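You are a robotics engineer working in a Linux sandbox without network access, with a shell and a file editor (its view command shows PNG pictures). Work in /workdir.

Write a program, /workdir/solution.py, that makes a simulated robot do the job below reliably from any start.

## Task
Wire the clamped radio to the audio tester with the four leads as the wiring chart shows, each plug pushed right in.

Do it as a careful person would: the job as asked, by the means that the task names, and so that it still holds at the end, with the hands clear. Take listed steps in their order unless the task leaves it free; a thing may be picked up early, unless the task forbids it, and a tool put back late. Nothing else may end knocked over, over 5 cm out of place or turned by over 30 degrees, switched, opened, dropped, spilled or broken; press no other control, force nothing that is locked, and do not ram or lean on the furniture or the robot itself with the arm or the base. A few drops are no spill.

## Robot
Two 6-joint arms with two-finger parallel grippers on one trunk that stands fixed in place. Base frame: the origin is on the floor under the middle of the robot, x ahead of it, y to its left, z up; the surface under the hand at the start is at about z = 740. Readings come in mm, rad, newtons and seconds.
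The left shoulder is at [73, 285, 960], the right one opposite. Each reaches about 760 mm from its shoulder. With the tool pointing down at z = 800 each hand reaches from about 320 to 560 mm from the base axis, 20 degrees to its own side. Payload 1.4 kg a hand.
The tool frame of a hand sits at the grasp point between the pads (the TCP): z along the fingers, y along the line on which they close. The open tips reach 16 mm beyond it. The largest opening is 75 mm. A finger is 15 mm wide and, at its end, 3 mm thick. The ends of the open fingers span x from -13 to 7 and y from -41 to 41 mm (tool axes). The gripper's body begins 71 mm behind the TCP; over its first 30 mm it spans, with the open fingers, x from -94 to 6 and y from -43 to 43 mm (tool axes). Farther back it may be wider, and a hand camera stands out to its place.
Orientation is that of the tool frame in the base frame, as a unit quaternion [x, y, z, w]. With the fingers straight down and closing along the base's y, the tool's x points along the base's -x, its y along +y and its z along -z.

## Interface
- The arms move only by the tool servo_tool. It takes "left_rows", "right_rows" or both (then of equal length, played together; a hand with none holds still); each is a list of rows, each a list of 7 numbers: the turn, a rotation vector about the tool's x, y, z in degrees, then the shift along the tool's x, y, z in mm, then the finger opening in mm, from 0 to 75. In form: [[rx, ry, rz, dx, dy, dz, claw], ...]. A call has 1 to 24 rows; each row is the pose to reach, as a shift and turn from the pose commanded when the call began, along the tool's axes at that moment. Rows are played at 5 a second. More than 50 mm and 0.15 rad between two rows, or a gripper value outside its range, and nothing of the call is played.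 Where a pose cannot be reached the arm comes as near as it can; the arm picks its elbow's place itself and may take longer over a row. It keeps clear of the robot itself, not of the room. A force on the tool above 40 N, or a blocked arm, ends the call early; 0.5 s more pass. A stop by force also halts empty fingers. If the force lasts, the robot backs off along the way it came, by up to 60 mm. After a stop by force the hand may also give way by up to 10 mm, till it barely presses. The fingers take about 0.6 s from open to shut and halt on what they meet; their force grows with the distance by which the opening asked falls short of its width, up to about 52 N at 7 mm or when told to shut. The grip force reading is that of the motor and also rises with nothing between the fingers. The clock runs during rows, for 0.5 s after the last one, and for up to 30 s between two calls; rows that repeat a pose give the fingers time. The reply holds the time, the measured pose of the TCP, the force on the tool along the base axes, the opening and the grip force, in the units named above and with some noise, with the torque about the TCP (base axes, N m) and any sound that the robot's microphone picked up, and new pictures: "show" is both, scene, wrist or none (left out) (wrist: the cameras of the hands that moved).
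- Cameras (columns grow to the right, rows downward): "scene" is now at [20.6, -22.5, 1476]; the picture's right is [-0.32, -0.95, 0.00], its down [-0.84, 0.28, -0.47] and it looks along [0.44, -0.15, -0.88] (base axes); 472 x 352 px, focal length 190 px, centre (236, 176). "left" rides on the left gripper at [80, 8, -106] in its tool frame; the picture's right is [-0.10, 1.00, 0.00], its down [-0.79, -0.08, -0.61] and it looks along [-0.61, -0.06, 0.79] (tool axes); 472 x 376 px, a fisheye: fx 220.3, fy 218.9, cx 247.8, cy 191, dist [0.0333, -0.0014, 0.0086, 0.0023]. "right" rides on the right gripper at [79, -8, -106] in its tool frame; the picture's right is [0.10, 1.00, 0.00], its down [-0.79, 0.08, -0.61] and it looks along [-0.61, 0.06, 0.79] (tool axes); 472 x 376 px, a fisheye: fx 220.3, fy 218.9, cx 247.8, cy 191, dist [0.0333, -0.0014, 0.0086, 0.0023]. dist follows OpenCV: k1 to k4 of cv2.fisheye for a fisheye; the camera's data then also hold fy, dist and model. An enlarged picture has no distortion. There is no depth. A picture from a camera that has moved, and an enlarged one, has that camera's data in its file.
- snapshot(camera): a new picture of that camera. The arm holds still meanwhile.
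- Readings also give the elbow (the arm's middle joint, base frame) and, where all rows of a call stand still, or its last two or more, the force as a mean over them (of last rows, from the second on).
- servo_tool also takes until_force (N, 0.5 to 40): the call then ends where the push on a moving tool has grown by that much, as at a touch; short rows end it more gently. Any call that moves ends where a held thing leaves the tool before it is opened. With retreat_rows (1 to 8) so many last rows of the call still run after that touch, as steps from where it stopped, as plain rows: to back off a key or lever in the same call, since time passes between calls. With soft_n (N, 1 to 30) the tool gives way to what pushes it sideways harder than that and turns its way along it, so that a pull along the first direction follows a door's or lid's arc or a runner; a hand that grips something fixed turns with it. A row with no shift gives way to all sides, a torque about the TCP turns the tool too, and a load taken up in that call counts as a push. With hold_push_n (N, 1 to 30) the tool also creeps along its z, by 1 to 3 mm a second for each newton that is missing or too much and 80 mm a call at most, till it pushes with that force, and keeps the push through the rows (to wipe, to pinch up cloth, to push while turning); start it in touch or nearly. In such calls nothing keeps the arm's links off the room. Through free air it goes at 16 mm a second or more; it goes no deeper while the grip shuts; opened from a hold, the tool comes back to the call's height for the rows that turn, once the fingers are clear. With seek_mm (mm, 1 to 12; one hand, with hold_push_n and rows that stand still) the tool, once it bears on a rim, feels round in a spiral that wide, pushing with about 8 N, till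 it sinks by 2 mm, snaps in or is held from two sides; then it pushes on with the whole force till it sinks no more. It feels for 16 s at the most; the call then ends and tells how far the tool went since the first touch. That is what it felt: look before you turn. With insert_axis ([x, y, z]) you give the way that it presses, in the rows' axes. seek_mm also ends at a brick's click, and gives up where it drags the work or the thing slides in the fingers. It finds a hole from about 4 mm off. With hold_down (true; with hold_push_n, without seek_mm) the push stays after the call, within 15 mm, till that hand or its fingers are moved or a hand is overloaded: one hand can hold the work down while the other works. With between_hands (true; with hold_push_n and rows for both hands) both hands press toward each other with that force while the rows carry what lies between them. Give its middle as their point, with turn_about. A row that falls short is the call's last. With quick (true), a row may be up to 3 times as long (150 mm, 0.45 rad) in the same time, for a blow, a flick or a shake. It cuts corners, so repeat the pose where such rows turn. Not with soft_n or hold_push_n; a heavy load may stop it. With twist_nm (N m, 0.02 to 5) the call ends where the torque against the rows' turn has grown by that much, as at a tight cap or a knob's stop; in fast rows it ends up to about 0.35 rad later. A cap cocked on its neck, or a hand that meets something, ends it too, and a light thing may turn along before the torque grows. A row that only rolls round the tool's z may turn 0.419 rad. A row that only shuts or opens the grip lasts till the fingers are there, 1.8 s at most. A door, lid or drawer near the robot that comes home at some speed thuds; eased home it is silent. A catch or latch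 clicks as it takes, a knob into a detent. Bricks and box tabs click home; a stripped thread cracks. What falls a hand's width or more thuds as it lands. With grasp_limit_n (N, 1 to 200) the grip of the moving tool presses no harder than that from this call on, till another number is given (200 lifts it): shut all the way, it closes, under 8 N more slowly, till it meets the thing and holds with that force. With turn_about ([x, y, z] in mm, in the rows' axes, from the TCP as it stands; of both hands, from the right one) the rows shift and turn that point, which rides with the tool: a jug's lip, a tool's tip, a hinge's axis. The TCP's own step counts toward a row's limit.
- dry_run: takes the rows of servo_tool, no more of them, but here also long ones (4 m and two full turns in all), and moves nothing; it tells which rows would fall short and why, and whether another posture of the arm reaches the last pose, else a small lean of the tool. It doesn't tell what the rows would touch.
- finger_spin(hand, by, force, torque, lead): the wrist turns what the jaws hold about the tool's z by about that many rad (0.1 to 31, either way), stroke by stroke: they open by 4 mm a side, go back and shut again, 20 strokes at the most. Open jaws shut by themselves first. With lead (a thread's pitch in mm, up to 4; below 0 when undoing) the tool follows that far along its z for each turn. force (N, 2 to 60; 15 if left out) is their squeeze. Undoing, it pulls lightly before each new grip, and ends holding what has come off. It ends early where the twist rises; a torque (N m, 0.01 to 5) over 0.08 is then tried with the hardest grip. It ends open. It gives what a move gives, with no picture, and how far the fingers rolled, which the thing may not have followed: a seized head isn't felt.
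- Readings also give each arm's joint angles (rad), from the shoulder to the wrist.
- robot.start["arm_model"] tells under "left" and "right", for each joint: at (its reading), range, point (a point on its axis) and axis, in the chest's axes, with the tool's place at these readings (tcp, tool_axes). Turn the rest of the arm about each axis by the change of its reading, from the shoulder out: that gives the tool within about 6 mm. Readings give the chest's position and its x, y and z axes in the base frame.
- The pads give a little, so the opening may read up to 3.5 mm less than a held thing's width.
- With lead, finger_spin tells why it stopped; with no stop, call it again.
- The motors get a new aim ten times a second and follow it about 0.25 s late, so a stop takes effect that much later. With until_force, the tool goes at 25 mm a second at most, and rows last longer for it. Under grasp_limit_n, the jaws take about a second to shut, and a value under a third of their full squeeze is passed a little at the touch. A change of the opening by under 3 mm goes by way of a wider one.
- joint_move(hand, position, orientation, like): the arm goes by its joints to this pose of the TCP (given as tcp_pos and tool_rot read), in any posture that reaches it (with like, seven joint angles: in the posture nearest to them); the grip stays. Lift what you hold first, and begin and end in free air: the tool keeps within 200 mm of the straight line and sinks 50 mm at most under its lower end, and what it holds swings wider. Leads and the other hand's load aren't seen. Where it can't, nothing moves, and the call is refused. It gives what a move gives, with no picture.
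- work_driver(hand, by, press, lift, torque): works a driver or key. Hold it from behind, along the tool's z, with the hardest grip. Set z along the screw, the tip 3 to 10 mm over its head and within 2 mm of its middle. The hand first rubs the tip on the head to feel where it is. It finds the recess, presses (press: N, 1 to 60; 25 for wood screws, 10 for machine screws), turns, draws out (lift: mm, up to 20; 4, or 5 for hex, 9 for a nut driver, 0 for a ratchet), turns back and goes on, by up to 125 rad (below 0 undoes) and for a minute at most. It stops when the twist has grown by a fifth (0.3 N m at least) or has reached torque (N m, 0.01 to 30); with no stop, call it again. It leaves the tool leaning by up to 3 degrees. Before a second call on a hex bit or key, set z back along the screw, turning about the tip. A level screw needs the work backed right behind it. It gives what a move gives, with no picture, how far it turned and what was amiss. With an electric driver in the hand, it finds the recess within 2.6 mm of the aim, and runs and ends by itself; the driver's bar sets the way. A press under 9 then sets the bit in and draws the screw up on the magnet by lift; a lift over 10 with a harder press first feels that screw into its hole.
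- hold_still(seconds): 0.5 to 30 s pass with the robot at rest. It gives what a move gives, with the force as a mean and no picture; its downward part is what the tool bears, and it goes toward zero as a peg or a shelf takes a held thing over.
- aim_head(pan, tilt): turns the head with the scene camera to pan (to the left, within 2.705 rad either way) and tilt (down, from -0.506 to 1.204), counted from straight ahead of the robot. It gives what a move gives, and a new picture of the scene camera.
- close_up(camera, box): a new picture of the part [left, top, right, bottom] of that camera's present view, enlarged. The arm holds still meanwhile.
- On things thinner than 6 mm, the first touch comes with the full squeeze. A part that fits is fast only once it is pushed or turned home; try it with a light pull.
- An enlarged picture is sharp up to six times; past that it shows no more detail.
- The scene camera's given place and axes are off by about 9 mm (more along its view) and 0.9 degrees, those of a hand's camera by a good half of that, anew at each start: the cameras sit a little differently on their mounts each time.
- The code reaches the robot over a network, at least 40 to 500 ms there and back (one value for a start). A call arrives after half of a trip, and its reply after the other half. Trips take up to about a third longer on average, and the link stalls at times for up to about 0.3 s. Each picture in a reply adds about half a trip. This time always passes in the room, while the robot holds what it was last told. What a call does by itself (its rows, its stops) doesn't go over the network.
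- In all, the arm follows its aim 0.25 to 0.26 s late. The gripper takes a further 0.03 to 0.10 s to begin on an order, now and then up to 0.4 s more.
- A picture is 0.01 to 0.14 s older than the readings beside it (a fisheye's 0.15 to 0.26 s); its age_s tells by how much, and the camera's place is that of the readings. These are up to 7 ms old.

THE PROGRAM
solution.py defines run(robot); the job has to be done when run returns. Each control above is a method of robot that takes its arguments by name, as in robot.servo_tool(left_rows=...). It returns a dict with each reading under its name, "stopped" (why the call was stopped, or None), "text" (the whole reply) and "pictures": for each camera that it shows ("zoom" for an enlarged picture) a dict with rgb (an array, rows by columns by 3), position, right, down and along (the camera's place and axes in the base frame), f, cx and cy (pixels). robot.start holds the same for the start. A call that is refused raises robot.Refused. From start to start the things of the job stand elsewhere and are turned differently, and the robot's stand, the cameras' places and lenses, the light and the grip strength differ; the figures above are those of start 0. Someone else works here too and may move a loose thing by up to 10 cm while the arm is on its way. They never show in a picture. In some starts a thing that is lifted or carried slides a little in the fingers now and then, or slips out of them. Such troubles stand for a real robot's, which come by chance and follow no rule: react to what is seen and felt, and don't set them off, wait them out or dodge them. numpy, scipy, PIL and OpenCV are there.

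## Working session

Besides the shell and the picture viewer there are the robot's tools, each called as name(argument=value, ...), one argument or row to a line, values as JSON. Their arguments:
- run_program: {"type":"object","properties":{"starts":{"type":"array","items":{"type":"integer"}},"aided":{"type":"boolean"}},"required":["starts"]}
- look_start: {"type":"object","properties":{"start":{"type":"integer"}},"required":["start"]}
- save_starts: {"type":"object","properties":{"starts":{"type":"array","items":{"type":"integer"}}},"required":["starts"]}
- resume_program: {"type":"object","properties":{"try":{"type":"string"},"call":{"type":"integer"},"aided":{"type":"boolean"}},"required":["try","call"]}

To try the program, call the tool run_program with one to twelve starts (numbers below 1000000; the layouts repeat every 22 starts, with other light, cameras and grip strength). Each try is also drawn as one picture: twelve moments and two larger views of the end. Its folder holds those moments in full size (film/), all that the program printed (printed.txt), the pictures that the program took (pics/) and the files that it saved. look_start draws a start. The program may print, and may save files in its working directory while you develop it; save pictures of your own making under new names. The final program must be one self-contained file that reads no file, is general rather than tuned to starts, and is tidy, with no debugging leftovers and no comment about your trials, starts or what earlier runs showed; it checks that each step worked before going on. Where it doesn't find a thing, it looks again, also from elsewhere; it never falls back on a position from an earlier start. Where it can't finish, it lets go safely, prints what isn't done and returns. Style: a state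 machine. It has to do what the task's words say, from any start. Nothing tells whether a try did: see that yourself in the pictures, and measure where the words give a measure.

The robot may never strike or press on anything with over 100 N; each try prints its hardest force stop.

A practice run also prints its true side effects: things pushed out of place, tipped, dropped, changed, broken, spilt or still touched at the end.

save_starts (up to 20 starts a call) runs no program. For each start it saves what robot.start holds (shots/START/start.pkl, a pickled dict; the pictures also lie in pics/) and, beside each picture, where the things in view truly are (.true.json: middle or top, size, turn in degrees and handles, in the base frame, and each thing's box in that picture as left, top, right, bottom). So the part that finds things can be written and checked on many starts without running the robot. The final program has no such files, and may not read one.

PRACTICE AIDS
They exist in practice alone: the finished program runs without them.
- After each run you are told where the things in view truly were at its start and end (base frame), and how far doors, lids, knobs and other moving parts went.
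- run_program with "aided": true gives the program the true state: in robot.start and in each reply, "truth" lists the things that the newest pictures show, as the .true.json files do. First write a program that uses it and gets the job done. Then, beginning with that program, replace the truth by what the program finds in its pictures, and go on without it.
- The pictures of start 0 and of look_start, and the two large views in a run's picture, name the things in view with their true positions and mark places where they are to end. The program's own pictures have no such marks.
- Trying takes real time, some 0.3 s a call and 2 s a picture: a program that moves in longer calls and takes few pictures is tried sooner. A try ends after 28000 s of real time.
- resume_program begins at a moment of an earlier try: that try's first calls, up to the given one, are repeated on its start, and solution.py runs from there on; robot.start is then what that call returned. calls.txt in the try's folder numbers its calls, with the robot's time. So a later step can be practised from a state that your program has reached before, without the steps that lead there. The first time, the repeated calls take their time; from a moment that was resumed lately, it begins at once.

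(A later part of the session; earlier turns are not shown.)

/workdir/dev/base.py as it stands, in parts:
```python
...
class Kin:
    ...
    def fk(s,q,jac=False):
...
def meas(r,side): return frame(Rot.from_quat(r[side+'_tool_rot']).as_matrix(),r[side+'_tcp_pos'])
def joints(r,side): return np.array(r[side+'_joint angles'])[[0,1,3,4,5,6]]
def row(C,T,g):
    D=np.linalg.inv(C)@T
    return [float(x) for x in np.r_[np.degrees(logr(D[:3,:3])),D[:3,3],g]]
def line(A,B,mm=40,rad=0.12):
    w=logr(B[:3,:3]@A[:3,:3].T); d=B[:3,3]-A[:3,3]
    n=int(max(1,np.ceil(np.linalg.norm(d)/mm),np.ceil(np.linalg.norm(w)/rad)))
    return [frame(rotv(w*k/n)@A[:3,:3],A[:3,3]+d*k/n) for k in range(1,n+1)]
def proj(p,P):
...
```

run_program(
  starts=[12],
)

```text
start 12: the program ran to its end; ended at 35 s after 33 calls; force stops 0; side effects: none; picture: runs/006_start12/film.png
truly, at the start (base frame, mm): black lead middle [402.0, 15.0, 742.0]; black plug middle [546.0, 121.0, 747.0], turned -63.0 degrees; black plug middle [572.0, 67.0, 747.0], turned -63.0 degrees; red lead middle [369.0, -277.0, 743.0]; red plug middle [308.0, -30.0, 747.0], turned 14.0 degrees; red plug middle [430.0, -524.0, 747.0], turned -166.0 degrees; yellow lead middle [483.0, -291.0, 744.0]; yellow plug middle [472.0, -75.0, 747.0], turned 1.0 degrees; yellow plug middle [482.0, -507.0, 747.0], turned 180.0 degrees; white lead middle [475.0, -372.0, 743.0]; white plug middle [434.0, -205.0, 747.0], turned 13.0 degrees; white plug middle [518.0, -538.0, 747.0], turned -163.0 degrees; top tool cabinet drawer middle [607.0, 600.0, 872.0], slid to 0.0 (shut 0.0, open 375.0); second tool cabinet drawer middle [607.0, 600.0, 779.0], slid to 0.0 (shut 0.0, open 375.0)
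truly, at the end (base frame, mm): black lead middle [402.0, 15.0, 742.0]; black plug middle [546.0, 121.0, 747.0], turned -63.0 degrees; black plug middle [572.0, 67.0, 747.0], turned -63.0 degrees; red lead middle [369.0, -277.0, 743.0]; red plug middle [308.0, -30.0, 747.0], turned 14.0 degrees; red plug middle [430.0, -524.0, 747.0], turned -166.0 degrees; yellow lead middle [483.0, -291.0, 744.0]; yellow plug middle [472.0, -75.0, 747.0], turned 1.0 degrees; yellow plug middle [482.0, -507.0, 747.0], turned 180.0 degrees; white lead middle [475.0, -372.0, 743.0]; white plug middle [434.0, -205.0, 747.0], turned 13.0 degrees; white plug middle [518.0, -538.0, 747.0], turned -163.0 degrees; top tool cabinet drawer middle [607.0, 600.0, 872.0], slid to 0.0 (shut 0.0, open 375.0); second tool cabinet drawer middle [607.0, 600.0, 779.0], slid to 0.0 (shut 0.0, open 375.0)
truly, parts that move: top tool cabinet drawer slides from 0 (shut) to 375 (open) mm: 0 at the start, 0 to 0 on the way, 0 at the end; second tool cabinet drawer slides from 0 (shut) to 375 (open) mm: 0 at the start, 0 to 0 on the way, 0 at the end
  0. -1.  1. -0. -1.] F [-0.1, -0.1, -0.1] [0.0, 0.02, -0.01] None
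a0.01      t 17.5 dp [ 2.1 -1.2  4.1] dq [ -7.7  -4.9 -11.3   9.5  -7.8  -7.9] rd [ 0.  0.  2. -1.  0.  1.] F [-0.6, -1.0, 0.8] [0.0, 0.03, 0.04] None
a0.012     t 18.3 dp [ 1.5 -0.6  3.7] dq [-6.3 -7.9 -5.6  5.  -8.8 -6.7] rd [ 0.  1.  0. -1. -1.  0.] F [0.5, 0.0, 1.2] [0.0, 0.04, 0.05] None
a0.014     t 19.1 dp [ 0.6 -0.9  3.3] dq [ -7.7  -9.   -3.1   5.5 -11.3  -7.9] rd [-1.  0.  1. -0. -0. -1.] F [0.9, 0.2, 0.3] [-0.01, 0.02, 0.02] None
a0.016     t 19.9 dp [ 1.2 -0.9  3.7] dq [ -8.5 -12.2  -0.2  -0.1 -12.3  -9. ] rd [ 0.  1. -1.  1. -1.  1.] F [-0.5, -0.7, 0.5] [0.0, 0.02, 0.07] None
a0.018     t 20.7 dp [-0.  -0.9  1.7] dq [ -6.5  -2.7  -4.2   7.4 -10.1 -11.2] rd [-1. -0.  1. -0. -0. -1.] F [-0.3, 0.0, -0.3] [0.03, 0.04, 0.04] None
a0.02      t 21.5 dp [ 0.4 -0.5  2.7] dq [ -6.2  -4.2  -6.7   9.6 -11.8 -13. ] rd [ 1. -1.  1. -0.  1.  1.] F [0.9, -0.3, -0.3] [0.01, 0.03, 0.04] None
hold       t 24.1 dp [ 0.4 -0.5  2.7] dq [ -6.2  -4.2  -6.7   9.6 -11.8 -13. ] rd [ 1. -1.  1. -0.  1.  1.] F [-0.5, -0.3, 0.1] [0.03, 0.0, 0.0] None
[450, -250, 880] t 25.1 dp [1.1 2.5 3.1] dq [ 8.2 -5.7 -3.6  1.1  8.1 10.8] rd [ 0. -1. -2.  1.  1. -1.] F [-2.4, 0.4, -1.1] [0.01, -0.04, 0.01] None
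[500, -250, 880] t 26.1 dp [ 0.2 -0.1  4.1] dq [  3.1 -10.6   1.3   1.2  10.4   5.4] rd [-1. -0.  2. -0. -1. -0.] F [-2.9, 0.1, -0.5] [-0.02, -0.06, -0.02] None
[450, -250, 880] t 27.0 dp [ 2.  -4.2 -1. ] dq [ -8.1   9.7 -10.2   4.    5.2  -8.8] rd [ 0.  2. -2.  1. -0.  2.] F [3.3, 0.7, 0.1] [-0.06, 0.05, -0.03] None
[450, -150, 880] t 28.2 dp [-1.7 -1.2  1.5] dq [ -2.9 -13.8  15.3  -7.3  -5.8  -6.4] rd [-0.  0. -1.  0.  1. -1.] F [-3.5, -1.8, -1.3] [0.06, -0.03, 0.02] None
[450, -250, 880] t 29.4 dp [ 0.9 -3.3 -2.4] dq [-5.  11.4 -7.3  3.8  8.1 -1.9] rd [ 1.  0. -1.  1.  1.  2.] F [2.5, 0.4, 0.1] [-0.02, 0.01, 0.0] None
[450, -250, 830] t 30.4 dp [ 4.  -3.8  6.9] dq [ -6.3  -8.1 -17.   15.   10.2  -2. ] rd [ 1. -1.  1. -0. -1.  2.] F [-0.1, 1.1, 1.5] [-0.05, 0.06, -0.02] None
[450, -250, 880] t 31.4 dp [-1.1 -3.1 -4.7] dq [-3.   9.   5.5 -4.4 10.4 -0.3] rd [0. 0. 0. 1. 1. 0.] F [-0.7, 0.1, -0.3] [-0.02, -0.05, 0.02] None
[330, -250, 880] t 32.6 dp [ 3.   1.5 -0.8] dq [ 2.4 12.5 -8.7 -5.1 -1.4  0.5] rd [-0. -1.  0. -1.  0. -0.] F [2.5, 0.6, -0.5] [-0.01, 0.06, 0.04] None
hold       t 35.2 dp [ 2.7  1.5 -1. ] dq [ 2.7 11.7 -7.  -6.  -1.5 -1.1] rd [-0. -0.  0. -0.  1.  1.] F [1.0, 0.4, -0.1] [0.05, 0.01, 0.02] None
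```

```bash
cd /workdir; cat $(ls -d runs/* | tail -1)/printed.txt | cut -c1-250
```

```text
fk chk [[-0.    -0.001 -0.001 -0.057]
 [-0.001  0.     0.001 -0.11 ]
 [ 0.001  0.001 -0.     0.159]
 [ 0.     0.     0.     0.   ]]
t: 1.5
left_tcp_pos: [311.4, 364.0, 982.2]
left_tool_rot: [-0.001, 1.0, 0.003, -0.005]
left_force: [0.2, 0.0, -0.6]
left_wrist_torque: [0.0, -0.06, -0.03]
left_finger_gap: 75.0
left_grasp_force: 0.1
left_joint angles: [-0.208, 0.122, 0.0, 1.689, 1.339, 1.58, -0.208]
left_elbow: [111.1, 310.8, 1222.3]
right_tcp_pos: [381.9, -249.1, 884.0]
right_tool_rot: [-0.002, 0.988, 0.004, 0.153]
right_force: [1.3, -0.5, 0.8]
right_wrist_torque: [0.03, 0.01, 0.05]
right_finger_gap: 75.0
right_grasp_force: 0.0
right_joint angles: [0.157, 0.157, 0.0, 2.037, 0.644, 1.611, 0.148]
right_elbow: [121.2, -290.0, 1221.1]
chest position: [0.0, 0.2, 960.0]
chest axes: [[1.0, 0.0001, 0.0], [-0.0001, 1.0, 0.0], [0.0, 0.0, 1.0]]
head pan, tilt: [-0.367, 1.093]
jm         t 1.5 dp [1.9 0.9 4. ] dq [-1.6 -5.6 -9.4  6.5 -7.8 -4.6] rd [ 0. -0. -0.  2.  1.  1.] F [1.3, -0.5, 0.8] [0.03, 0.01, 0.05] None
hold       t 4.1 dp [1.6 1.3 3.8] dq [ -0.3  -4.6 -10.1   8.1  -7.7  -3.4] rd [ 1. -1.  1.  0.  1. -0.] F [-0.1, 0.6, 0.7] [0.01, 0.0, 0.02] None
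a0.06      t 4.9 dp [1.9 1.5 4.9] dq [-0.4 -9.6 -9.9 10.3 -7.6 -1.6] rd [ 0. -0. -1.  0.  0. -1.] F [1.2, 0.0, 1.7] [0.03, 0.09, 0.06] None
a-0.06     t 6.2 dp [-1.9  0.2 -4.6] dq [ 5.3  8.5  7.  -2.9  9.4  4.9] rd [ 1.  1.  1. -2.  0.  2.] F [2.3, 0.2, 0.1] [-0.01, -0.01, 0.0] None
a0.06      t 7.2 dp [-1.5 -0.2  4. ] dq [ -3.6 -19.2   6.    5.6  -8.8  -4.6] rd [ 0.  0.  2. -0.  0.  1.] F [2.1, -0.4, 1.0] [0.0, 0.06, 0.02] None
a0.05      t 8.0 dp [-4.8 -0.1 -0.7] dq [  2.2 -10.1  15.5   0.9  -0.5   3.6] rd [-1.  1.  0. -1.  0. -1.] F [-1.4, -0.2, -0.8] [0.02, -0.04, -0.02] None
a0.04      t 8.8 dp [-3.2  0.9 -3.2] dq [ 7.4  2.6 10.3 -3.5  8.2 12.7] rd [ 0. -1.  1. -0. -1. -2.] F [-2.0, 1.1, -0.1] [0.0, 0.0, -0.02] None
a0.03      t 9.6 dp [-3.2 -0.6 -5. ] dq [ 4.2  8.  11.2 -6.2  9.1  4.3] rd [-0.  0.  1. -1. -1.  1.] F [-1.0, 0.3, -1.6] [-0.03, -0.02, -0.02] None
a0.02      t 10.4 dp [-2.9 -0.3 -4.7] dq [ 3.9 11.1  5.7 -0.3  7.2  3.3] rd [-0.  0.  1. -1. -1.  0.] F [0.5, -0.3, -0.7] [-0.03, -0.02, -0.03] None
a0.01      t 11.2 dp [-2.5 -0.4 -4.5] dq [ 1.8  6.3 10.8 -7.3  5.5  8.2] rd [ 1. -1.  1.  2.  2. -1.] F [0.3, 0.1, -1.2] [-0.01, -0.08, -0.02] None
a0         t 11.9 dp [-2.6  1.7 -5.7] dq [ 9.7 12.5  8.1 -5.9  8.6  8.9] rd [-0.  1. -1.  2.  1.  1.] F [-0.4, -0.1, -0.4] [-0.01, -0.03, -0.04] None
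a-0.01     t 12.7 dp [-1.8 -0.1 -4.5] dq [ 4.1 10.3  5.4 -3.1  7.9  4.5] rd [-0. -1.  0. -1. -1.  1.] F [0.5, 0.5, 0.4] [-0.02, 0.01, -0.05] None
a-0.02     t 13.5 dp [-2.4 -0.1 -3.4] dq [ 5.3  7.   4.4  1.9 10.6  6.6] rd [-1.  0.  1. -2. -2. -2.] F [1.7, 0.0, -0.3] [-0.01, 0.02, 0.01] None
a-0.03     t 14.3 dp [-2.4  0.3 -3.6] dq [ 5.5  5.8  6.5 -0.5  8.5  4.4] rd [ 0.  1. -0.  2. -1.  0.] F [1.9, -0.5, 0.6] [0.0, 0.06, -0.03] None
a-0.02     t 15.1 dp [ 0.6 -2.   1.8] dq [-5.  -2.9 -4.   4.8  1.1 -4.6] rd [-0.  0.  0.  1. -2. -1.] F [1.0, 0.4, 0.4] [-0.01, 0.02, 0.0] None
a-0.01     t 15.9 dp [ 1.8 -2.3  3.3] dq [-10.1  -5.8  -6.3   4.3  -8.5 -13.7] rd [-0. -0. -0. -1.  0. -1.] F [-0.4, -1.1, 0.9] [0.04, 0.06, 0.0] None
a0         t 16.7 dp [ 1.3 -0.2  3.8] dq [-3.7 -7.9 -6.   5.6 -6.2 -5. ] rd [-1.  0. -1.  1. -0. -1.] F [-0.1, -0.1, -0.1] [0.0, 0.02, -0.01] None
a0.01      t 17.5 dp [ 2.1 -1.2  4.1] dq [ -7.7  -4.9 -11.3   9.5  -7.8  -7.9] rd [ 0.  0.  2. -1.  0.  1.] F [-0.6, -1.0, 0.8] [0.0, 0.03, 0.04] None
a0.012     t 18.3 dp [ 1.5 -0.6  3.7] dq [-6.3 -7.9 -5.6  5.  -8.8 -6.7] rd [ 0.  1.  0. -1. -1.  0.] F [0.5, 0.0, 1.2] [0.0, 0.04, 0.05] None
a0.014     t 19.1 dp [ 0.6 -0.9  3.3] dq [ -7.7  -9.   -3.1   5.5 -11.3  -7.9] rd [-1.  0.  1. -0. -0. -1.] F [0.9, 0.2, 0.3] [-0.01, 0.02, 0.02] None
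a0.016     t 19.9 dp [ 1.2 -0.9  3.7] dq [ -8.5 -12.2  -0.2  -0.1 -12.3  -9. ] rd [ 0.  1. -1.  1. -1.  1.] F [-0.5, -0.7, 0.5] [0.0, 0.02, 0.07] None
a0.018     t 20.7 dp [-0.  -0.9  1.7] dq [ -6.5  -2.7  -4.2   7.4 -10.1 -11.2] rd [-1. -0.  1. -0. -0. -1.] F [-0.3, 0.0, -0.3] [0.03, 0.04, 0.04] None
a0.02      t 21.5 dp [ 0.4 -0.5  2.7] dq [ -6.2  -4.2  -6.7   9.6 -11.8 -13. ] rd [ 1. -1.  1. -0.  1.  1.] F [0.9, -0.3, -0.3] [0.01, 0.03, 0.04] None
hold       t 24.1 dp [ 0.4 -0.5  2.7] dq [ -6.2  -4.2  -6.7   9.6 -11.8 -13. ] rd [ 1. -1.  1. -0.  1.  1.] F [-0.5, -0.3, 0.1] [0.03, 0.0, 0.0] None
[450, -250, 880] t 25.1 dp [1.1 2.5 3.1] dq [ 8.2 -5.7 -3.6  1.1  8.1 10.8] rd [ 0. -1. -2.  1.  1. -1.] F [-2.4, 0.4, -1.1] [0.01, -0.04, 0.01] None
[500, -250, 880] t 26.1 dp [ 0.2 -0.1  4.1] dq [  3.1 -10.6   1.3   1.2  10.4   5.4] rd [-1. -0.  2. -0. -1. -0.] F [-2.9, 0.1, -0.5] [-0.02, -0.06, -0.02] None
[450, -250, 880] t 27.0 dp [ 2.  -4.2 -1. ] dq [ -8.1   9.7 -10.2   4.    5.2  -8.8] rd [ 0.  2. -2.  1. -0.  2.] F [3.3, 0.7, 0.1] [-0.06, 0.05, -0.03] None
[450, -150, 880] t 28.2 dp [-1.7 -1.2  1.5] dq [ -2.9 -13.8  15.3  -7.3  -5.8  -6.4] rd [-0.  0. -1.  0.  1. -1.] F [-3.5, -1.8, -1.3] [0.06, -0.03, 0.02] None
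[450, -250, 880] t 29.4 dp [ 0.9 -3.3 -2.4] dq [-5.  11.4 -7.3  3.8  8.1 -1.9] rd [ 1.  0. -1.  1.  1.  2.] F [2.5, 0.4, 0.1] [-0.02, 0.01, 0.0] None
[450, -250, 830] t 30.4 dp [ 4.  -3.8  6.9] dq [ -6.3  -8.1 -17.   15.   10.2  -2. ] rd [ 1. -1.  1. -0. -1.  2.] F [-0.1, 1.1, 1.5] [-0.05, 0.06, -0.02] None
[450, -250, 880] t 31.4 dp [-1.1 -3.1 -4.7] dq [-3.   9.   5.5 -4.4 10.4 -0.3] rd [0. 0. 0. 1. 1. 0.] F [-0.7, 0.1, -0.3] [-0.02, -0.05, 0.02] None
[330, -250, 880] t 32.6 dp [ 3.   1.5 -0.8] dq [ 2.4 12.5 -8.7 -5.1 -1.4  0.5] rd [-0. -1.  0. -1.  0. -0.] F [2.5, 0.6, -0.5] [-0.01, 0.06, 0.04] None
hold       t 35.2 dp [ 2.7  1.5 -1. ] dq [ 2.7 11.7 -7.  -6.  -1.5 -1.1] rd [-0. -0.  0. -0.  1.  1.] F [1.0, 0.4, -0.1] [0.05, 0.01, 0.02] None
```

```bash
cd /workdir; cat > tmp/t.py <<'EOF'
import sys; sys.path.insert(0,'dev')
from base import *
import json
def load(f):
    p=json.load(open(f+'.json')); p={k:(np.array(v) if isinstance(v,list) else v) for k,v in p.items()}
    p['rgb']=cv2.imread(f+'.png')[:,:,::-1]; return p
ims=[]
for n in ('003_scene','005_scene','000_right'):
    p=load('runs/005_start20/pics/'+n)
    xs=np.arange(1200,-900,-3.);ys=np.arange(200,-1200,-3.)
    X,Y=np.meshgrid(xs,ys,indexing='ij')
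    uv=proj(p,np.stack([X,Y,X*0],-1)).astype(np.float32)
    im=cv2.remap(p['rgb'][:,:,::-1].copy(),uv[...,0],uv[...,1],cv2.INTER_CUBIC)
    for y in range(-1200,200,100): 
        cv2.line(im,(int((200-y)/3),0),(int((200-y)/3),700),(0,255,255) if y%500==0 else (0,100,100))
    ims.append(im)
cv2.imwrite('tmp/a.png',np.hstack(ims))
S=pickle.load(open('shots/12/start.pkl','rb'))
for side in ('left','right'):
    K=Kin(S,side); print(K.at,K.range.T)
    for q in ([-.5,-.5,2.2,1.2,1.57,0],[-.5,-.8,2.5,1.2,1.57,0],[-.3,-.6,2.3,1.3,1.57,0],[-.6,-.3,2.1,1.3,1.57,0]):
        T,J,P=K.fk(q,True); print(q,T[:3,3].round(),T[:3,2].round(2),'elbow',P[2].round(),'wrist',P[3].round(),'cam',(T@[80,0,-106,1])[:3].round())
EOF
python3 tmp/t.py
```

```text
[-0.208  0.122  1.69   1.338  1.58  -0.207] [[-2.583 -1.536  0.035 -1.536  0.035 -2.059]
 [ 3.019  2.059  3.054  1.536  3.107  2.059]]
[-0.5, -0.5, 2.2, 1.2, 1.57, 0] [200. 376. 976.] [ 0.21  0.11 -0.97] elbow [ -33.  249. 1192.] wrist [ 187.  369. 1220.] cam [ 109.  327. 1059.]
[-0.5, -0.8, 2.5, 1.2, 1.57, 0] [144. 346. 928.] [ 0.21  0.11 -0.97] elbow [ -89.  219. 1144.] wrist [ 131.  339. 1172.] cam [  54.  297. 1012.]
[-0.3, -0.6, 2.3, 1.3, 1.57, 0] [167. 333. 962.] [ 0.14  0.04 -0.99] elbow [ -63.  262. 1178.] wrist [ 176.  336. 1206.] cam [  77.  305. 1055.]
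[-0.6, -0.3, 2.1, 1.3, 1.57, 0] [192. 390. 973.] [ 0.03  0.02 -1.  ] elbow [  12.  267. 1212.] wrist [ 220.  410. 1215.] cam [ 123.  343. 1076.]
[-0.97   0.028  1.784  1.323  1.582 -0.966] [[-2.583 -1.536  0.035 -1.536  0.035 -2.059]
 [ 3.019  2.059  3.054  1.536  3.107  2.059]]
[-0.5, -0.5, 2.2, 1.2, 1.57, 0] [ 199. -376.  976.] [ 0.21 -0.11 -0.97] elbow [ -34. -249. 1192.] wrist [ 187. -369. 1220.] cam [ 109. -327. 1060.]
[-0.5, -0.8, 2.5, 1.2, 1.57, 0] [ 144. -346.  928.] [ 0.21 -0.11 -0.97] elbow [ -89. -219. 1144.] wrist [ 131. -339. 1172.] cam [  54. -297. 1012.]
[-0.3, -0.6, 2.3, 1.3, 1.57, 0] [ 167. -333.  962.] [ 0.13 -0.04 -0.99] elbow [ -63. -262. 1178.] wrist [ 176. -336. 1206.] cam [  77. -305. 1055.]
[-0.6, -0.3, 2.1, 1.3, 1.57, 0] [ 192. -390.  973.] [ 0.03 -0.02 -1.  ] elbow [  12. -267. 1212.] wrist [ 220. -410. 1215.] cam [ 123. -343. 1076.]
```

View /workdir/tmp/a.png

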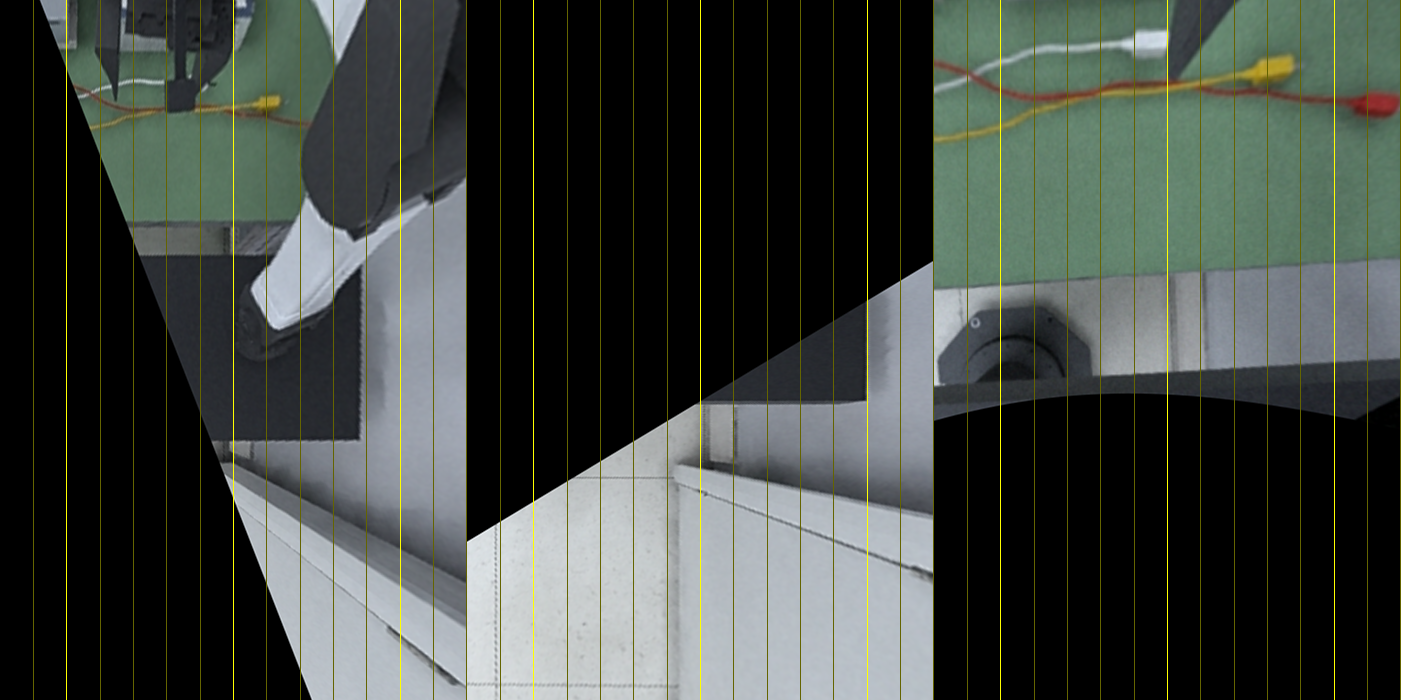

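```bash
cd /workdir; cat >> dev/base.py <<'EOF'
def ray(p,uv):
    uv=np.asarray(uv,float)
    x=(uv[...,0]-p['cx'])/p['f']; y=(uv[...,1]-p['cy'])/p.get('fy',p['f']); z=np.ones_like(x)
    if p.get('model')=='fisheye':
        rd=np.hypot(x,y)+1e-12; th=rd.copy(); k=p['dist']
        for _ in range(8):
            t2=th*th; th=rd/(1+t2*(k[0]+t2*(k[1]+t2*(k[2]+t2*k[3]))))
        x,y,z=x/rd*np.sin(th),y/rd*np.sin(th),np.cos(th)
    d=x[...,None]*p['right']+y[...,None]*p['down']+z[...,None]*p['along']
    return d/np.linalg.norm(d,axis=-1,keepdims=True)
def hit(p,uv,o,n=(0,0,1.)):
    d=ray(p,uv); n=np.asarray(n,float)
    return p['position']+d*(((np.asarray(o,float)-p['position'])@n)/(d@n))[...,None]
def warp(p,o,a,b,w,h):
    I,J=np.meshgrid(np.arange(w),np.arange(h))
    uv=proj(p,np.asarray(o,float)+I[...,None]*np.asarray(a,float)+J[...,None]*np.asarray(b,float)).astype(np.float32)
    return cv2.remap(np.ascontiguousarray(p['rgb']),uv[...,0],uv[...,1],cv2.INTER_CUBIC)
def zoom(robot,cam,p,pts):
    uv=proj(p,pts); H,W=p['rgb'].shape[:2]
    lo=np.maximum(uv.min(0),0); hi=np.minimum(uv.max(0),[W,H])
    r=robot.close_up(camera=cam,box=[int(lo[0]),int(lo[1]),int(np.ceil(hi[0])),int(np.ceil(hi[1]))])
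    z=r['pictures']['zoom']; z['truth']=r.get('truth'); return z
def box(x,y,z): return np.array([[a,b,c] for a in x for b in y for c in z],float)
EOF
cat > solution.py <<'EOF'
import sys; sys.path.insert(0,'/workdir/dev')
from base import *
def run(robot):
    S=robot.start; out={'start':S}
    rows={}
    for side in ('left','right'):
        K=Kin(S,side); q=joints(S,side); qp=np.array([-.5,-.5,2.2,1.2,1.57,0])
        rows[side+'_rows']=[row(meas(S,side),K.fk(q+(qp-q)*k/14),30) for k in range(1,15)]
    r=robot.servo_tool(**rows); print(r['stopped'])
    r=robot.aim_head(pan=-0.2,tilt=1.0); p=r['pictures']['scene']; out['full']=p; out['truth']=r['truth']; out['r']=r
    im=warp(p,[900,500,740],[0,-3,0],[-3,0,0],433,280).astype(float)
    g=(im[...,1]>1.1*im[...,0])&(im[...,1]>1.1*im[...,2])
    cols=np.nonzero(g.sum(0)>40)[0]; rws=np.nonzero(g.sum(1)>100)[0]
    yl,yr,xf=500-3*cols[0],500-3*cols[-1],900-3*rws[-1]; print(yl,yr,xf)
    out['table']=(yl,yr,xf)
    out['over']=zoom(robot,'scene',p,box([xf,xf+520],[yl,yr],[740]))
    out['radio']=zoom(robot,'scene',p,box([xf+255,xf+295],[yl-180,yl-420],[740,820]))
    out['tester']=zoom(robot,'scene',p,box([xf+255,xf+295],[yl-440,yl-680],[740,820]))
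    out['chart']=zoom(robot,'scene',p,np.r_[box([xf+500],[yl-150,yl-700],[740]),box([xf+620],[yl-150,yl-700],[1100])])
    out['tiles']=[zoom(robot,'scene',p,box([xf+a,xf+b],[yl-c,yl-d],[740])) for a,b,c,d in ((0,300,0,420),(0,300,400,820),(230,530,0,420))]
    pickle.dump(out,open('out.pkl','wb'))
EOF
```

```text
(no output)
```

run_program(
  starts=[0,1,2,3,4,5,6,7,8,9,10],
  aided=true,
)

```text
start 0: the program ran to its end; ended at 7 s after 9 calls; force stops 0; side effects: none; picture: runs/007_start0/film.png
truly, at the start (base frame, mm): black lead middle [378.0, 121.0, 742.0]; black plug middle [531.0, 155.0, 747.0], turned -63.0 degrees; black plug middle [558.0, 101.0, 747.0], turned -63.0 degrees; red lead middle [271.0, -294.0, 743.0]; red plug middle [245.0, -41.0, 747.0], turned 6.0 degrees; red plug middle [296.0, -548.0, 747.0], turned -175.0 degrees; yellow lead middle [312.0, -227.0, 743.0]; yellow plug middle [330.0, -17.0, 747.0], turned -20.0 degrees; yellow plug middle [317.0, -441.0, 747.0], turned 178.0 degrees; white lead middle [298.0, -240.0, 745.0]; white plug middle [364.0, -83.0, 747.0], turned -12.0 degrees; white plug middle [256.0, -405.0, 747.0], turned 179.0 degrees
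truly, at the end (base frame, mm): black lead middle [378.0, 121.0, 742.0]; black plug middle [531.0, 155.0, 747.0], turned -63.0 degrees; black plug middle [558.0, 101.0, 747.0], turned -63.0 degrees; red lead middle [271.0, -294.0, 743.0]; red plug middle [245.0, -41.0, 747.0], turned 6.0 degrees; red plug middle [296.0, -548.0, 747.0], turned -175.0 degrees; yellow lead middle [312.0, -227.0, 743.0]; yellow plug middle [330.0, -17.0, 747.0], turned -20.0 degrees; yellow plug middle [317.0, -441.0, 747.0], turned 178.0 degrees; white lead middle [298.0, -240.0, 745.0]; white plug middle [364.0, -83.0, 747.0], turned -12.0 degrees; white plug middle [256.0, -405.0, 747.0], turned 179.0 degrees
None
221 -601 195

start 1: the program ran to its end; ended at 8 s after 9 calls; force stops 0; side effects: none; picture: runs/007_start1/film.png
truly, at the start (base frame, mm): black lead middle [288.0, 316.0, 736.0]; black plug middle [457.0, 263.0, 747.0], turned -117.0 degrees; black plug middle [430.0, 210.0, 747.0], turned -117.0 degrees; red lead middle [314.0, -145.0, 743.0]; red plug middle [280.0, 108.0, 747.0], turned 8.0 degrees; red plug middle [348.0, -397.0, 747.0], turned -172.0 degrees; yellow lead middle [342.0, -91.0, 743.0]; yellow plug middle [327.0, 125.0, 747.0], turned 2.0 degrees; yellow plug middle [349.0, -307.0, 747.0], turned 176.0 degrees; white lead middle [405.0, -38.0, 743.0]; white plug middle [402.0, 134.0, 747.0], turned 1.0 degrees; white plug middle [407.0, -210.0, 747.0], turned -179.0 degrees
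truly, at the end (base frame, mm): black lead middle [288.0, 316.0, 736.0]; black plug middle [457.0, 263.0, 747.0], turned -117.0 degrees; black plug middle [430.0, 210.0, 747.0], turned -117.0 degrees; red lead middle [314.0, -145.0, 743.0]; red plug middle [280.0, 108.0, 747.0], turned 8.0 degrees; red plug middle [348.0, -397.0, 747.0], turned -172.0 degrees; yellow lead middle [342.0, -91.0, 743.0]; yellow plug middle [327.0, 125.0, 747.0], turned 2.0 degrees; yellow plug middle [349.0, -307.0, 747.0], turned 176.0 degrees; white lead middle [405.0, -38.0, 743.0]; white plug middle [402.0, 134.0, 747.0], turned 1.0 degrees; white plug middle [407.0, -210.0, 747.0], turned -179.0 degrees
None
332 -487 201

start 2: the program ran to its end; ended at 6 s after 9 calls; force stops 0; side effects: none; picture: runs/007_start2/film.png
truly, at the start (base frame, mm): black lead middle [365.0, 266.0, 737.0]; black plug middle [538.0, 225.0, 747.0], turned -114.0 degrees; black plug middle [514.0, 170.0, 747.0], turned -113.0 degrees; red lead middle [284.0, -184.0, 743.0]; red plug middle [264.0, 69.0, 747.0], turned 4.0 degrees; red plug middle [303.0, -438.0, 747.0], turned -176.0 degrees; yellow lead middle [379.0, -231.0, 743.0]; yellow plug middle [336.0, -18.0, 747.0], turned 11.0 degrees; yellow plug middle [417.0, -444.0, 747.0], turned -176.0 degrees; white lead middle [398.0, -205.0, 744.0]; white plug middle [411.0, -33.0, 747.0], turned 0.0 degrees; white plug middle [361.0, -372.0, 747.0], turned 164.0 degrees
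truly, at the end (base frame, mm): black lead middle [365.0, 266.0, 737.0]; black plug middle [538.0, 225.0, 747.0], turned -114.0 degrees; black plug middle [514.0, 170.0, 747.0], turned -113.0 degrees; red lead middle [284.0, -184.0, 743.0]; red plug middle [264.0, 69.0, 747.0], turned 4.0 degrees; red plug middle [303.0, -438.0, 747.0], turned -176.0 degrees; yellow lead middle [379.0, -231.0, 743.0]; yellow plug middle [336.0, -18.0, 747.0], turned 11.0 degrees; yellow plug middle [417.0, -444.0, 747.0], turned -176.0 degrees; white lead middle [398.0, -205.0, 744.0]; white plug middle [411.0, -33.0, 747.0], turned 0.0 degrees; white plug middle [361.0, -372.0, 747.0], turned 164.0 degrees
None
290 -547 198

start 3: the program ran to its end; ended at 6 s after 9 calls; force stops 0; side effects: none; picture: runs/007_start3/film.png
truly, at the start (base frame, mm): black lead middle [527.0, 297.0, 740.0]; black plug middle [695.0, 237.0, 747.0], turned -119.0 degrees; black plug middle [666.0, 185.0, 747.0], turned -119.0 degrees; red lead middle [414.0, -85.0, 743.0]; red plug middle [397.0, 166.0, 747.0], turned 2.0 degrees; red plug middle [419.0, -335.0, 747.0], turned 176.0 degrees; yellow lead middle [412.0, -199.0, 744.0]; yellow plug middle [432.0, 15.0, 747.0], turned 2.0 degrees; yellow plug middle [395.0, -415.0, 747.0], turned 175.0 degrees; white lead middle [376.0, -115.0, 743.0]; white plug middle [379.0, 57.0, 747.0], turned -1.0 degrees; white plug middle [373.0, -287.0, 747.0], turned 179.0 degrees; top tool cabinet drawer middle [557.0, 750.0, 872.0], slid to 0.0 (shut 0.0, open 375.0)
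truly, at the end (base frame, mm): black lead middle [527.0, 297.0, 740.0]; black plug middle [695.0, 237.0, 747.0], turned -119.0 degrees; black plug middle [666.0, 185.0, 747.0], turned -119.0 degrees; red lead middle [414.0, -85.0, 743.0]; red plug middle [397.0, 166.0, 747.0], turned 2.0 degrees; red plug middle [419.0, -335.0, 747.0], turned 176.0 degrees; yellow lead middle [412.0, -199.0, 744.0]; yellow plug middle [432.0, 15.0, 747.0], turned 2.0 degrees; yellow plug middle [395.0, -415.0, 747.0], turned 175.0 degrees; white lead middle [376.0, -115.0, 743.0]; white plug middle [379.0, 57.0, 747.0], turned -1.0 degrees; white plug middle [373.0, -287.0, 747.0], turned 179.0 degrees
truly, parts that move: top tool cabinet drawer slides from 0 (shut) to 375 (open) mm: 0 at the start, 0 to 0 on the way, 0 at the end
None
329 -481 198

start 4: the program ran to its end; ended at 6 s after 9 calls; force stops 0; side effects: none; picture: runs/007_start4/film.png
truly, at the start (base frame, mm): black lead middle [526.0, 100.0, 742.0]; black plug middle [671.0, 143.0, 747.0], turned -55.0 degrees; black plug middle [706.0, 94.0, 747.0], turned -55.0 degrees; red lead middle [302.0, -268.0, 743.0]; red plug middle [292.0, -14.0, 747.0], turned 3.0 degrees; red plug middle [314.0, -523.0, 747.0], turned -177.0 degrees; yellow lead middle [327.0, -158.0, 743.0]; yellow plug middle [333.0, 59.0, 747.0], turned -2.0 degrees; yellow plug middle [321.0, -375.0, 747.0], turned 177.0 degrees; white lead middle [413.0, -260.0, 743.0]; white plug middle [420.0, -88.0, 747.0], turned -2.0 degrees; white plug middle [406.0, -432.0, 747.0], turned 178.0 degrees
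truly, at the end (base frame, mm): black lead middle [526.0, 100.0, 742.0]; black plug middle [671.0, 143.0, 747.0], turned -55.0 degrees; black plug middle [706.0, 94.0, 747.0], turned -55.0 degrees; red lead middle [302.0, -268.0, 743.0]; red plug middle [292.0, -14.0, 747.0], turned 3.0 degrees; red plug middle [314.0, -523.0, 747.0], turned -177.0 degrees; yellow lead middle [327.0, -158.0, 743.0]; yellow plug middle [333.0, 59.0, 747.0], turned -2.0 degrees; yellow plug middle [321.0, -375.0, 747.0], turned 177.0 degrees; white lead middle [413.0, -260.0, 743.0]; white plug middle [420.0, -88.0, 747.0], turned -2.0 degrees; white plug middle [406.0, -432.0, 747.0], turned 178.0 degrees
None
233 -574 195

start 5: the program ran to its end; ended at 6 s after 9 calls; force stops 0; side effects: none; picture: runs/007_start5/film.png
truly, at the start (base frame, mm): black lead middle [353.0, 54.0, 742.0]; black plug middle [524.0, 105.0, 747.0], turned -83.0 degrees; black plug middle [531.0, 45.0, 747.0], turned -83.0 degrees; red lead middle [380.0, -304.0, 743.0]; red plug middle [354.0, -51.0, 747.0], turned 6.0 degrees; red plug middle [409.0, -557.0, 747.0], turned -174.0 degrees; yellow lead middle [448.0, -211.0, 743.0]; yellow plug middle [432.0, 6.0, 747.0], turned 4.0 degrees; yellow plug middle [467.0, -427.0, 747.0], turned -173.0 degrees; white lead middle [410.0, -255.0, 743.0]; white plug middle [403.0, -84.0, 747.0], turned 0.0 degrees; white plug middle [441.0, -424.0, 747.0], turned -164.0 degrees; top tool cabinet drawer middle [607.0, 600.0, 872.0], slid to 0.0 (shut 0.0, open 375.0); second tool cabinet drawer middle [607.0, 600.0, 779.0], slid to 0.0 (shut 0.0, open 375.0)
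truly, at the end (base frame, mm): black lead middle [353.0, 54.0, 742.0]; black plug middle [524.0, 105.0, 747.0], turned -83.0 degrees; black plug middle [531.0, 45.0, 747.0], turned -83.0 degrees; red lead middle [380.0, -304.0, 743.0]; red plug middle [354.0, -51.0, 747.0], turned 6.0 degrees; red plug middle [409.0, -557.0, 747.0], turned -174.0 degrees; yellow lead middle [448.0, -211.0, 743.0]; yellow plug middle [432.0, 6.0, 747.0], turned 4.0 degrees; yellow plug middle [467.0, -427.0, 747.0], turned -173.0 degrees; white lead middle [410.0, -255.0, 743.0]; white plug middle [403.0, -84.0, 747.0], turned 0.0 degrees; white plug middle [441.0, -424.0, 747.0], turned -164.0 degrees
truly, parts that move: top tool cabinet drawer slides from 0 (shut) to 375 (open) mm: 0 at the start, 0 to 0 on the way, 0 at the end; second tool cabinet drawer slides from 0 (shut) to 375 (open) mm: 0 at the start, 0 to 0 on the way, 0 at the end
None
176 -649 243

start 6: the program ran to its end; ended at 6 s after 9 calls; force stops 0; side effects: none; picture: runs/007_start6/film.png
truly, at the start (base frame, mm): black lead middle [397.0, 163.0, 742.0]; black plug middle [549.0, 191.0, 747.0], turned -63.0 degrees; black plug middle [576.0, 138.0, 747.0], turned -63.0 degrees; red lead middle [431.0, -196.0, 743.0]; red plug middle [419.0, 59.0, 747.0], turned 3.0 degrees; red plug middle [444.0, -450.0, 747.0], turned -177.0 degrees; yellow lead middle [361.0, -264.0, 743.0]; yellow plug middle [321.0, -51.0, 747.0], turned 11.0 degrees; yellow plug middle [401.0, -478.0, 747.0], turned -169.0 degrees; white lead middle [350.0, -109.0, 743.0]; white plug middle [315.0, 60.0, 747.0], turned 12.0 degrees; white plug middle [385.0, -277.0, 747.0], turned -168.0 degrees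; top tool cabinet drawer middle [557.0, 700.0, 872.0], slid to 0.0 (shut 0.0, open 375.0); wiring chart middle [736.0, -235.0, 913.0], turned -97.0 degrees; second tool cabinet drawer middle [557.0, 700.0, 779.0], slid to 0.0 (shut 0.0, open 375.0)
truly, at the end (base frame, mm): black lead middle [397.0, 163.0, 742.0]; black plug middle [549.0, 191.0, 747.0], turned -63.0 degrees; black plug middle [576.0, 138.0, 747.0], turned -63.0 degrees; red lead middle [431.0, -196.0, 743.0]; red plug middle [419.0, 59.0, 747.0], turned 3.0 degrees; red plug middle [444.0, -450.0, 747.0], turned -177.0 degrees; yellow lead middle [361.0, -264.0, 743.0]; yellow plug middle [321.0, -51.0, 747.0], turned 11.0 degrees; yellow plug middle [401.0, -478.0, 747.0], turned -169.0 degrees; white lead middle [350.0, -109.0, 743.0]; white plug middle [315.0, 60.0, 747.0], turned 12.0 degrees; white plug middle [385.0, -277.0, 747.0], turned -168.0 degrees
truly, parts that move: top tool cabinet drawer slides from 0 (shut) to 375 (open) mm: 0 at the start, 0 to 0 on the way, 0 at the end; second tool cabinet drawer slides from 0 (shut) to 375 (open) mm: 0 at the start, 0 to 0 on the way, 0 at the end
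None
275 -547 198

start 7: the program ran to its end; ended at 8 s after 9 calls; force stops 0; side effects: none; picture: runs/007_start7/film.png
truly, at the start (base frame, mm): black lead middle [397.0, 47.0, 742.0]; black plug middle [556.0, 127.0, 747.0], turned -73.0 degrees; black plug middle [574.0, 70.0, 747.0], turned -73.0 degrees; red lead middle [318.0, -306.0, 743.0]; red plug middle [339.0, -52.0, 747.0], turned -4.0 degrees; red plug middle [303.0, -561.0, 747.0], turned -178.0 degrees; yellow lead middle [459.0, -256.0, 743.0]; yellow plug middle [458.0, -39.0, 747.0], turned 0.0 degrees; yellow plug middle [460.0, -473.0, 747.0], turned -180.0 degrees; white lead middle [364.0, -300.0, 743.0]; white plug middle [406.0, -134.0, 747.0], turned -14.0 degrees; white plug middle [321.0, -467.0, 747.0], turned 166.0 degrees; top tool cabinet drawer middle [607.0, 600.0, 872.0], slid to 0.0 (shut 0.0, open 375.0); second tool cabinet drawer middle [607.0, 600.0, 779.0], slid to 0.0 (shut 0.0, open 375.0)
truly, at the end (base frame, mm): black lead middle [397.0, 47.0, 742.0]; black plug middle [556.0, 127.0, 747.0], turned -73.0 degrees; black plug middle [574.0, 70.0, 747.0], turned -73.0 degrees; red lead middle [318.0, -306.0, 743.0]; red plug middle [339.0, -52.0, 747.0], turned -4.0 degrees; red plug middle [303.0, -561.0, 747.0], turned -178.0 degrees; yellow lead middle [459.0, -256.0, 743.0]; yellow plug middle [458.0, -39.0, 747.0], turned 0.0 degrees; yellow plug middle [460.0, -473.0, 747.0], turned -180.0 degrees; white lead middle [364.0, -300.0, 743.0]; white plug middle [406.0, -134.0, 747.0], turned -14.0 degrees; white plug middle [321.0, -467.0, 747.0], turned 166.0 degrees
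truly, parts that move: top tool cabinet drawer slides from 0 (shut) to 375 (open) mm: 0 at the start, 0 to 0 on the way, 0 at the end; second tool cabinet drawer slides from 0 (shut) to 375 (open) mm: 0 at the start, 0 to 0 on the way, 0 at the end
None
194 -619 249

start 8: the program ran to its end; ended at 9 s after 9 calls; force stops 0; side effects: none; picture: runs/007_start8/film.png
truly, at the start (base frame, mm): black lead middle [300.0, 129.0, 742.0]; black plug middle [454.0, 163.0, 747.0], turned -63.0 degrees; black plug middle [481.0, 109.0, 747.0], turned -63.0 degrees; red lead middle [261.0, -234.0, 743.0]; red plug middle [294.0, 19.0, 747.0], turned -7.0 degrees; red plug middle [228.0, -486.0, 747.0], turned 173.0 degrees; yellow lead middle [362.0, -144.0, 743.0]; yellow plug middle [388.0, 71.0, 747.0], turned -7.0 degrees; yellow plug middle [335.0, -359.0, 747.0], turned 173.0 degrees; white lead middle [410.0, -213.0, 743.0]; white plug middle [399.0, -41.0, 747.0], turned 4.0 degrees; white plug middle [422.0, -385.0, 747.0], turned -176.0 degrees
truly, at the end (base frame, mm): black lead middle [300.0, 129.0, 742.0]; black plug middle [454.0, 163.0, 747.0], turned -63.0 degrees; black plug middle [481.0, 109.0, 747.0], turned -63.0 degrees; red lead middle [261.0, -234.0, 743.0]; red plug middle [294.0, 19.0, 747.0], turned -7.0 degrees; red plug middle [228.0, -486.0, 747.0], turned 173.0 degrees; yellow lead middle [362.0, -144.0, 743.0]; yellow plug middle [388.0, 71.0, 747.0], turned -7.0 degrees; yellow plug middle [335.0, -359.0, 747.0], turned 173.0 degrees; white lead middle [410.0, -213.0, 743.0]; white plug middle [399.0, -41.0, 747.0], turned 4.0 degrees; white plug middle [422.0, -385.0, 747.0], turned -176.0 degrees
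None
248 -562 222

start 9: the program ran to its end; ended at 8 s after 9 calls; force stops 0; side effects: none; picture: runs/007_start9/film.png
truly, at the start (base frame, mm): black lead middle [338.0, 168.0, 742.0]; black plug middle [489.0, 263.0, 747.0], turned -68.0 degrees; black plug middle [512.0, 207.0, 747.0], turned -68.0 degrees; red lead middle [273.0, -181.0, 743.0]; red plug middle [291.0, 73.0, 747.0], turned -4.0 degrees; red plug middle [256.0, -435.0, 747.0], turned 176.0 degrees; yellow lead middle [361.0, -219.0, 743.0]; yellow plug middle [350.0, -3.0, 747.0], turned 3.0 degrees; yellow plug middle [371.0, -436.0, 747.0], turned -177.0 degrees; white lead middle [412.0, -75.0, 743.0]; white plug middle [426.0, 96.0, 747.0], turned -5.0 degrees; white plug middle [397.0, -246.0, 747.0], turned 175.0 degrees
truly, at the end (base frame, mm): black lead middle [338.0, 168.0, 742.0]; black plug middle [489.0, 263.0, 747.0], turned -68.0 degrees; black plug middle [512.0, 207.0, 747.0], turned -68.0 degrees; red lead middle [273.0, -181.0, 743.0]; red plug middle [291.0, 73.0, 747.0], turned -4.0 degrees; red plug middle [256.0, -435.0, 747.0], turned 176.0 degrees; yellow lead middle [361.0, -219.0, 743.0]; yellow plug middle [350.0, -3.0, 747.0], turned 3.0 degrees; yellow plug middle [371.0, -436.0, 747.0], turned -177.0 degrees; white lead middle [412.0, -75.0, 743.0]; white plug middle [426.0, 96.0, 747.0], turned -5.0 degrees; white plug middle [397.0, -246.0, 747.0], turned 175.0 degrees
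None
323 -499 207

start 10: the program ran to its end; ended at 7 s after 9 calls; force stops 0; side effects: none; picture: runs/007_start10/film.png
truly, at the start (base frame, mm): black lead middle [503.0, 85.0, 742.0]; red lead middle [316.0, -256.0, 743.0]; red plug middle [296.0, -2.0, 747.0], turned 4.0 degrees; red plug middle [335.0, -510.0, 747.0], turned -176.0 degrees; yellow lead middle [453.0, -193.0, 743.0]; yellow plug middle [445.0, 24.0, 747.0], turned 2.0 degrees; yellow plug middle [461.0, -410.0, 747.0], turned -179.0 degrees; white lead middle [471.0, -370.0, 743.0]; white plug middle [475.0, -198.0, 747.0], turned -2.0 degrees; white plug middle [461.0, -541.0, 747.0], turned 175.0 degrees; top tool cabinet drawer middle [607.0, 600.0, 872.0], slid to 0.0 (shut 0.0, open 375.0); second tool cabinet drawer middle [607.0, 600.0, 779.0], slid to 0.0 (shut 0.0, open 375.0)
truly, at the end (base frame, mm): black lead middle [503.0, 85.0, 742.0]; black plug middle [681.0, 92.0, 747.0], turned -98.0 degrees; black plug middle [673.0, 33.0, 747.0], turned -97.0 degrees; red lead middle [316.0, -256.0, 743.0]; red plug middle [296.0, -2.0, 747.0], turned 4.0 degrees; red plug middle [335.0, -510.0, 747.0], turned -176.0 degrees; yellow lead middle [453.0, -193.0, 743.0]; yellow plug middle [445.0, 24.0, 747.0], turned 2.0 degrees; yellow plug middle [461.0, -410.0, 747.0], turned -179.0 degrees; white lead middle [471.0, -370.0, 743.0]; white plug middle [475.0, -198.0, 747.0], turned -2.0 degrees; white plug middle [461.0, -541.0, 747.0], turned 175.0 degrees
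truly, parts that move: top tool cabinet drawer slides from 0 (shut) to 375 (open) mm: 0 at the start, 0 to 0 on the way, 0 at the end; second tool cabinet drawer slides from 0 (shut) to 375 (open) mm: 0 at the start, 0 to 0 on the way, 0 at the end
None
176 -631 246
```

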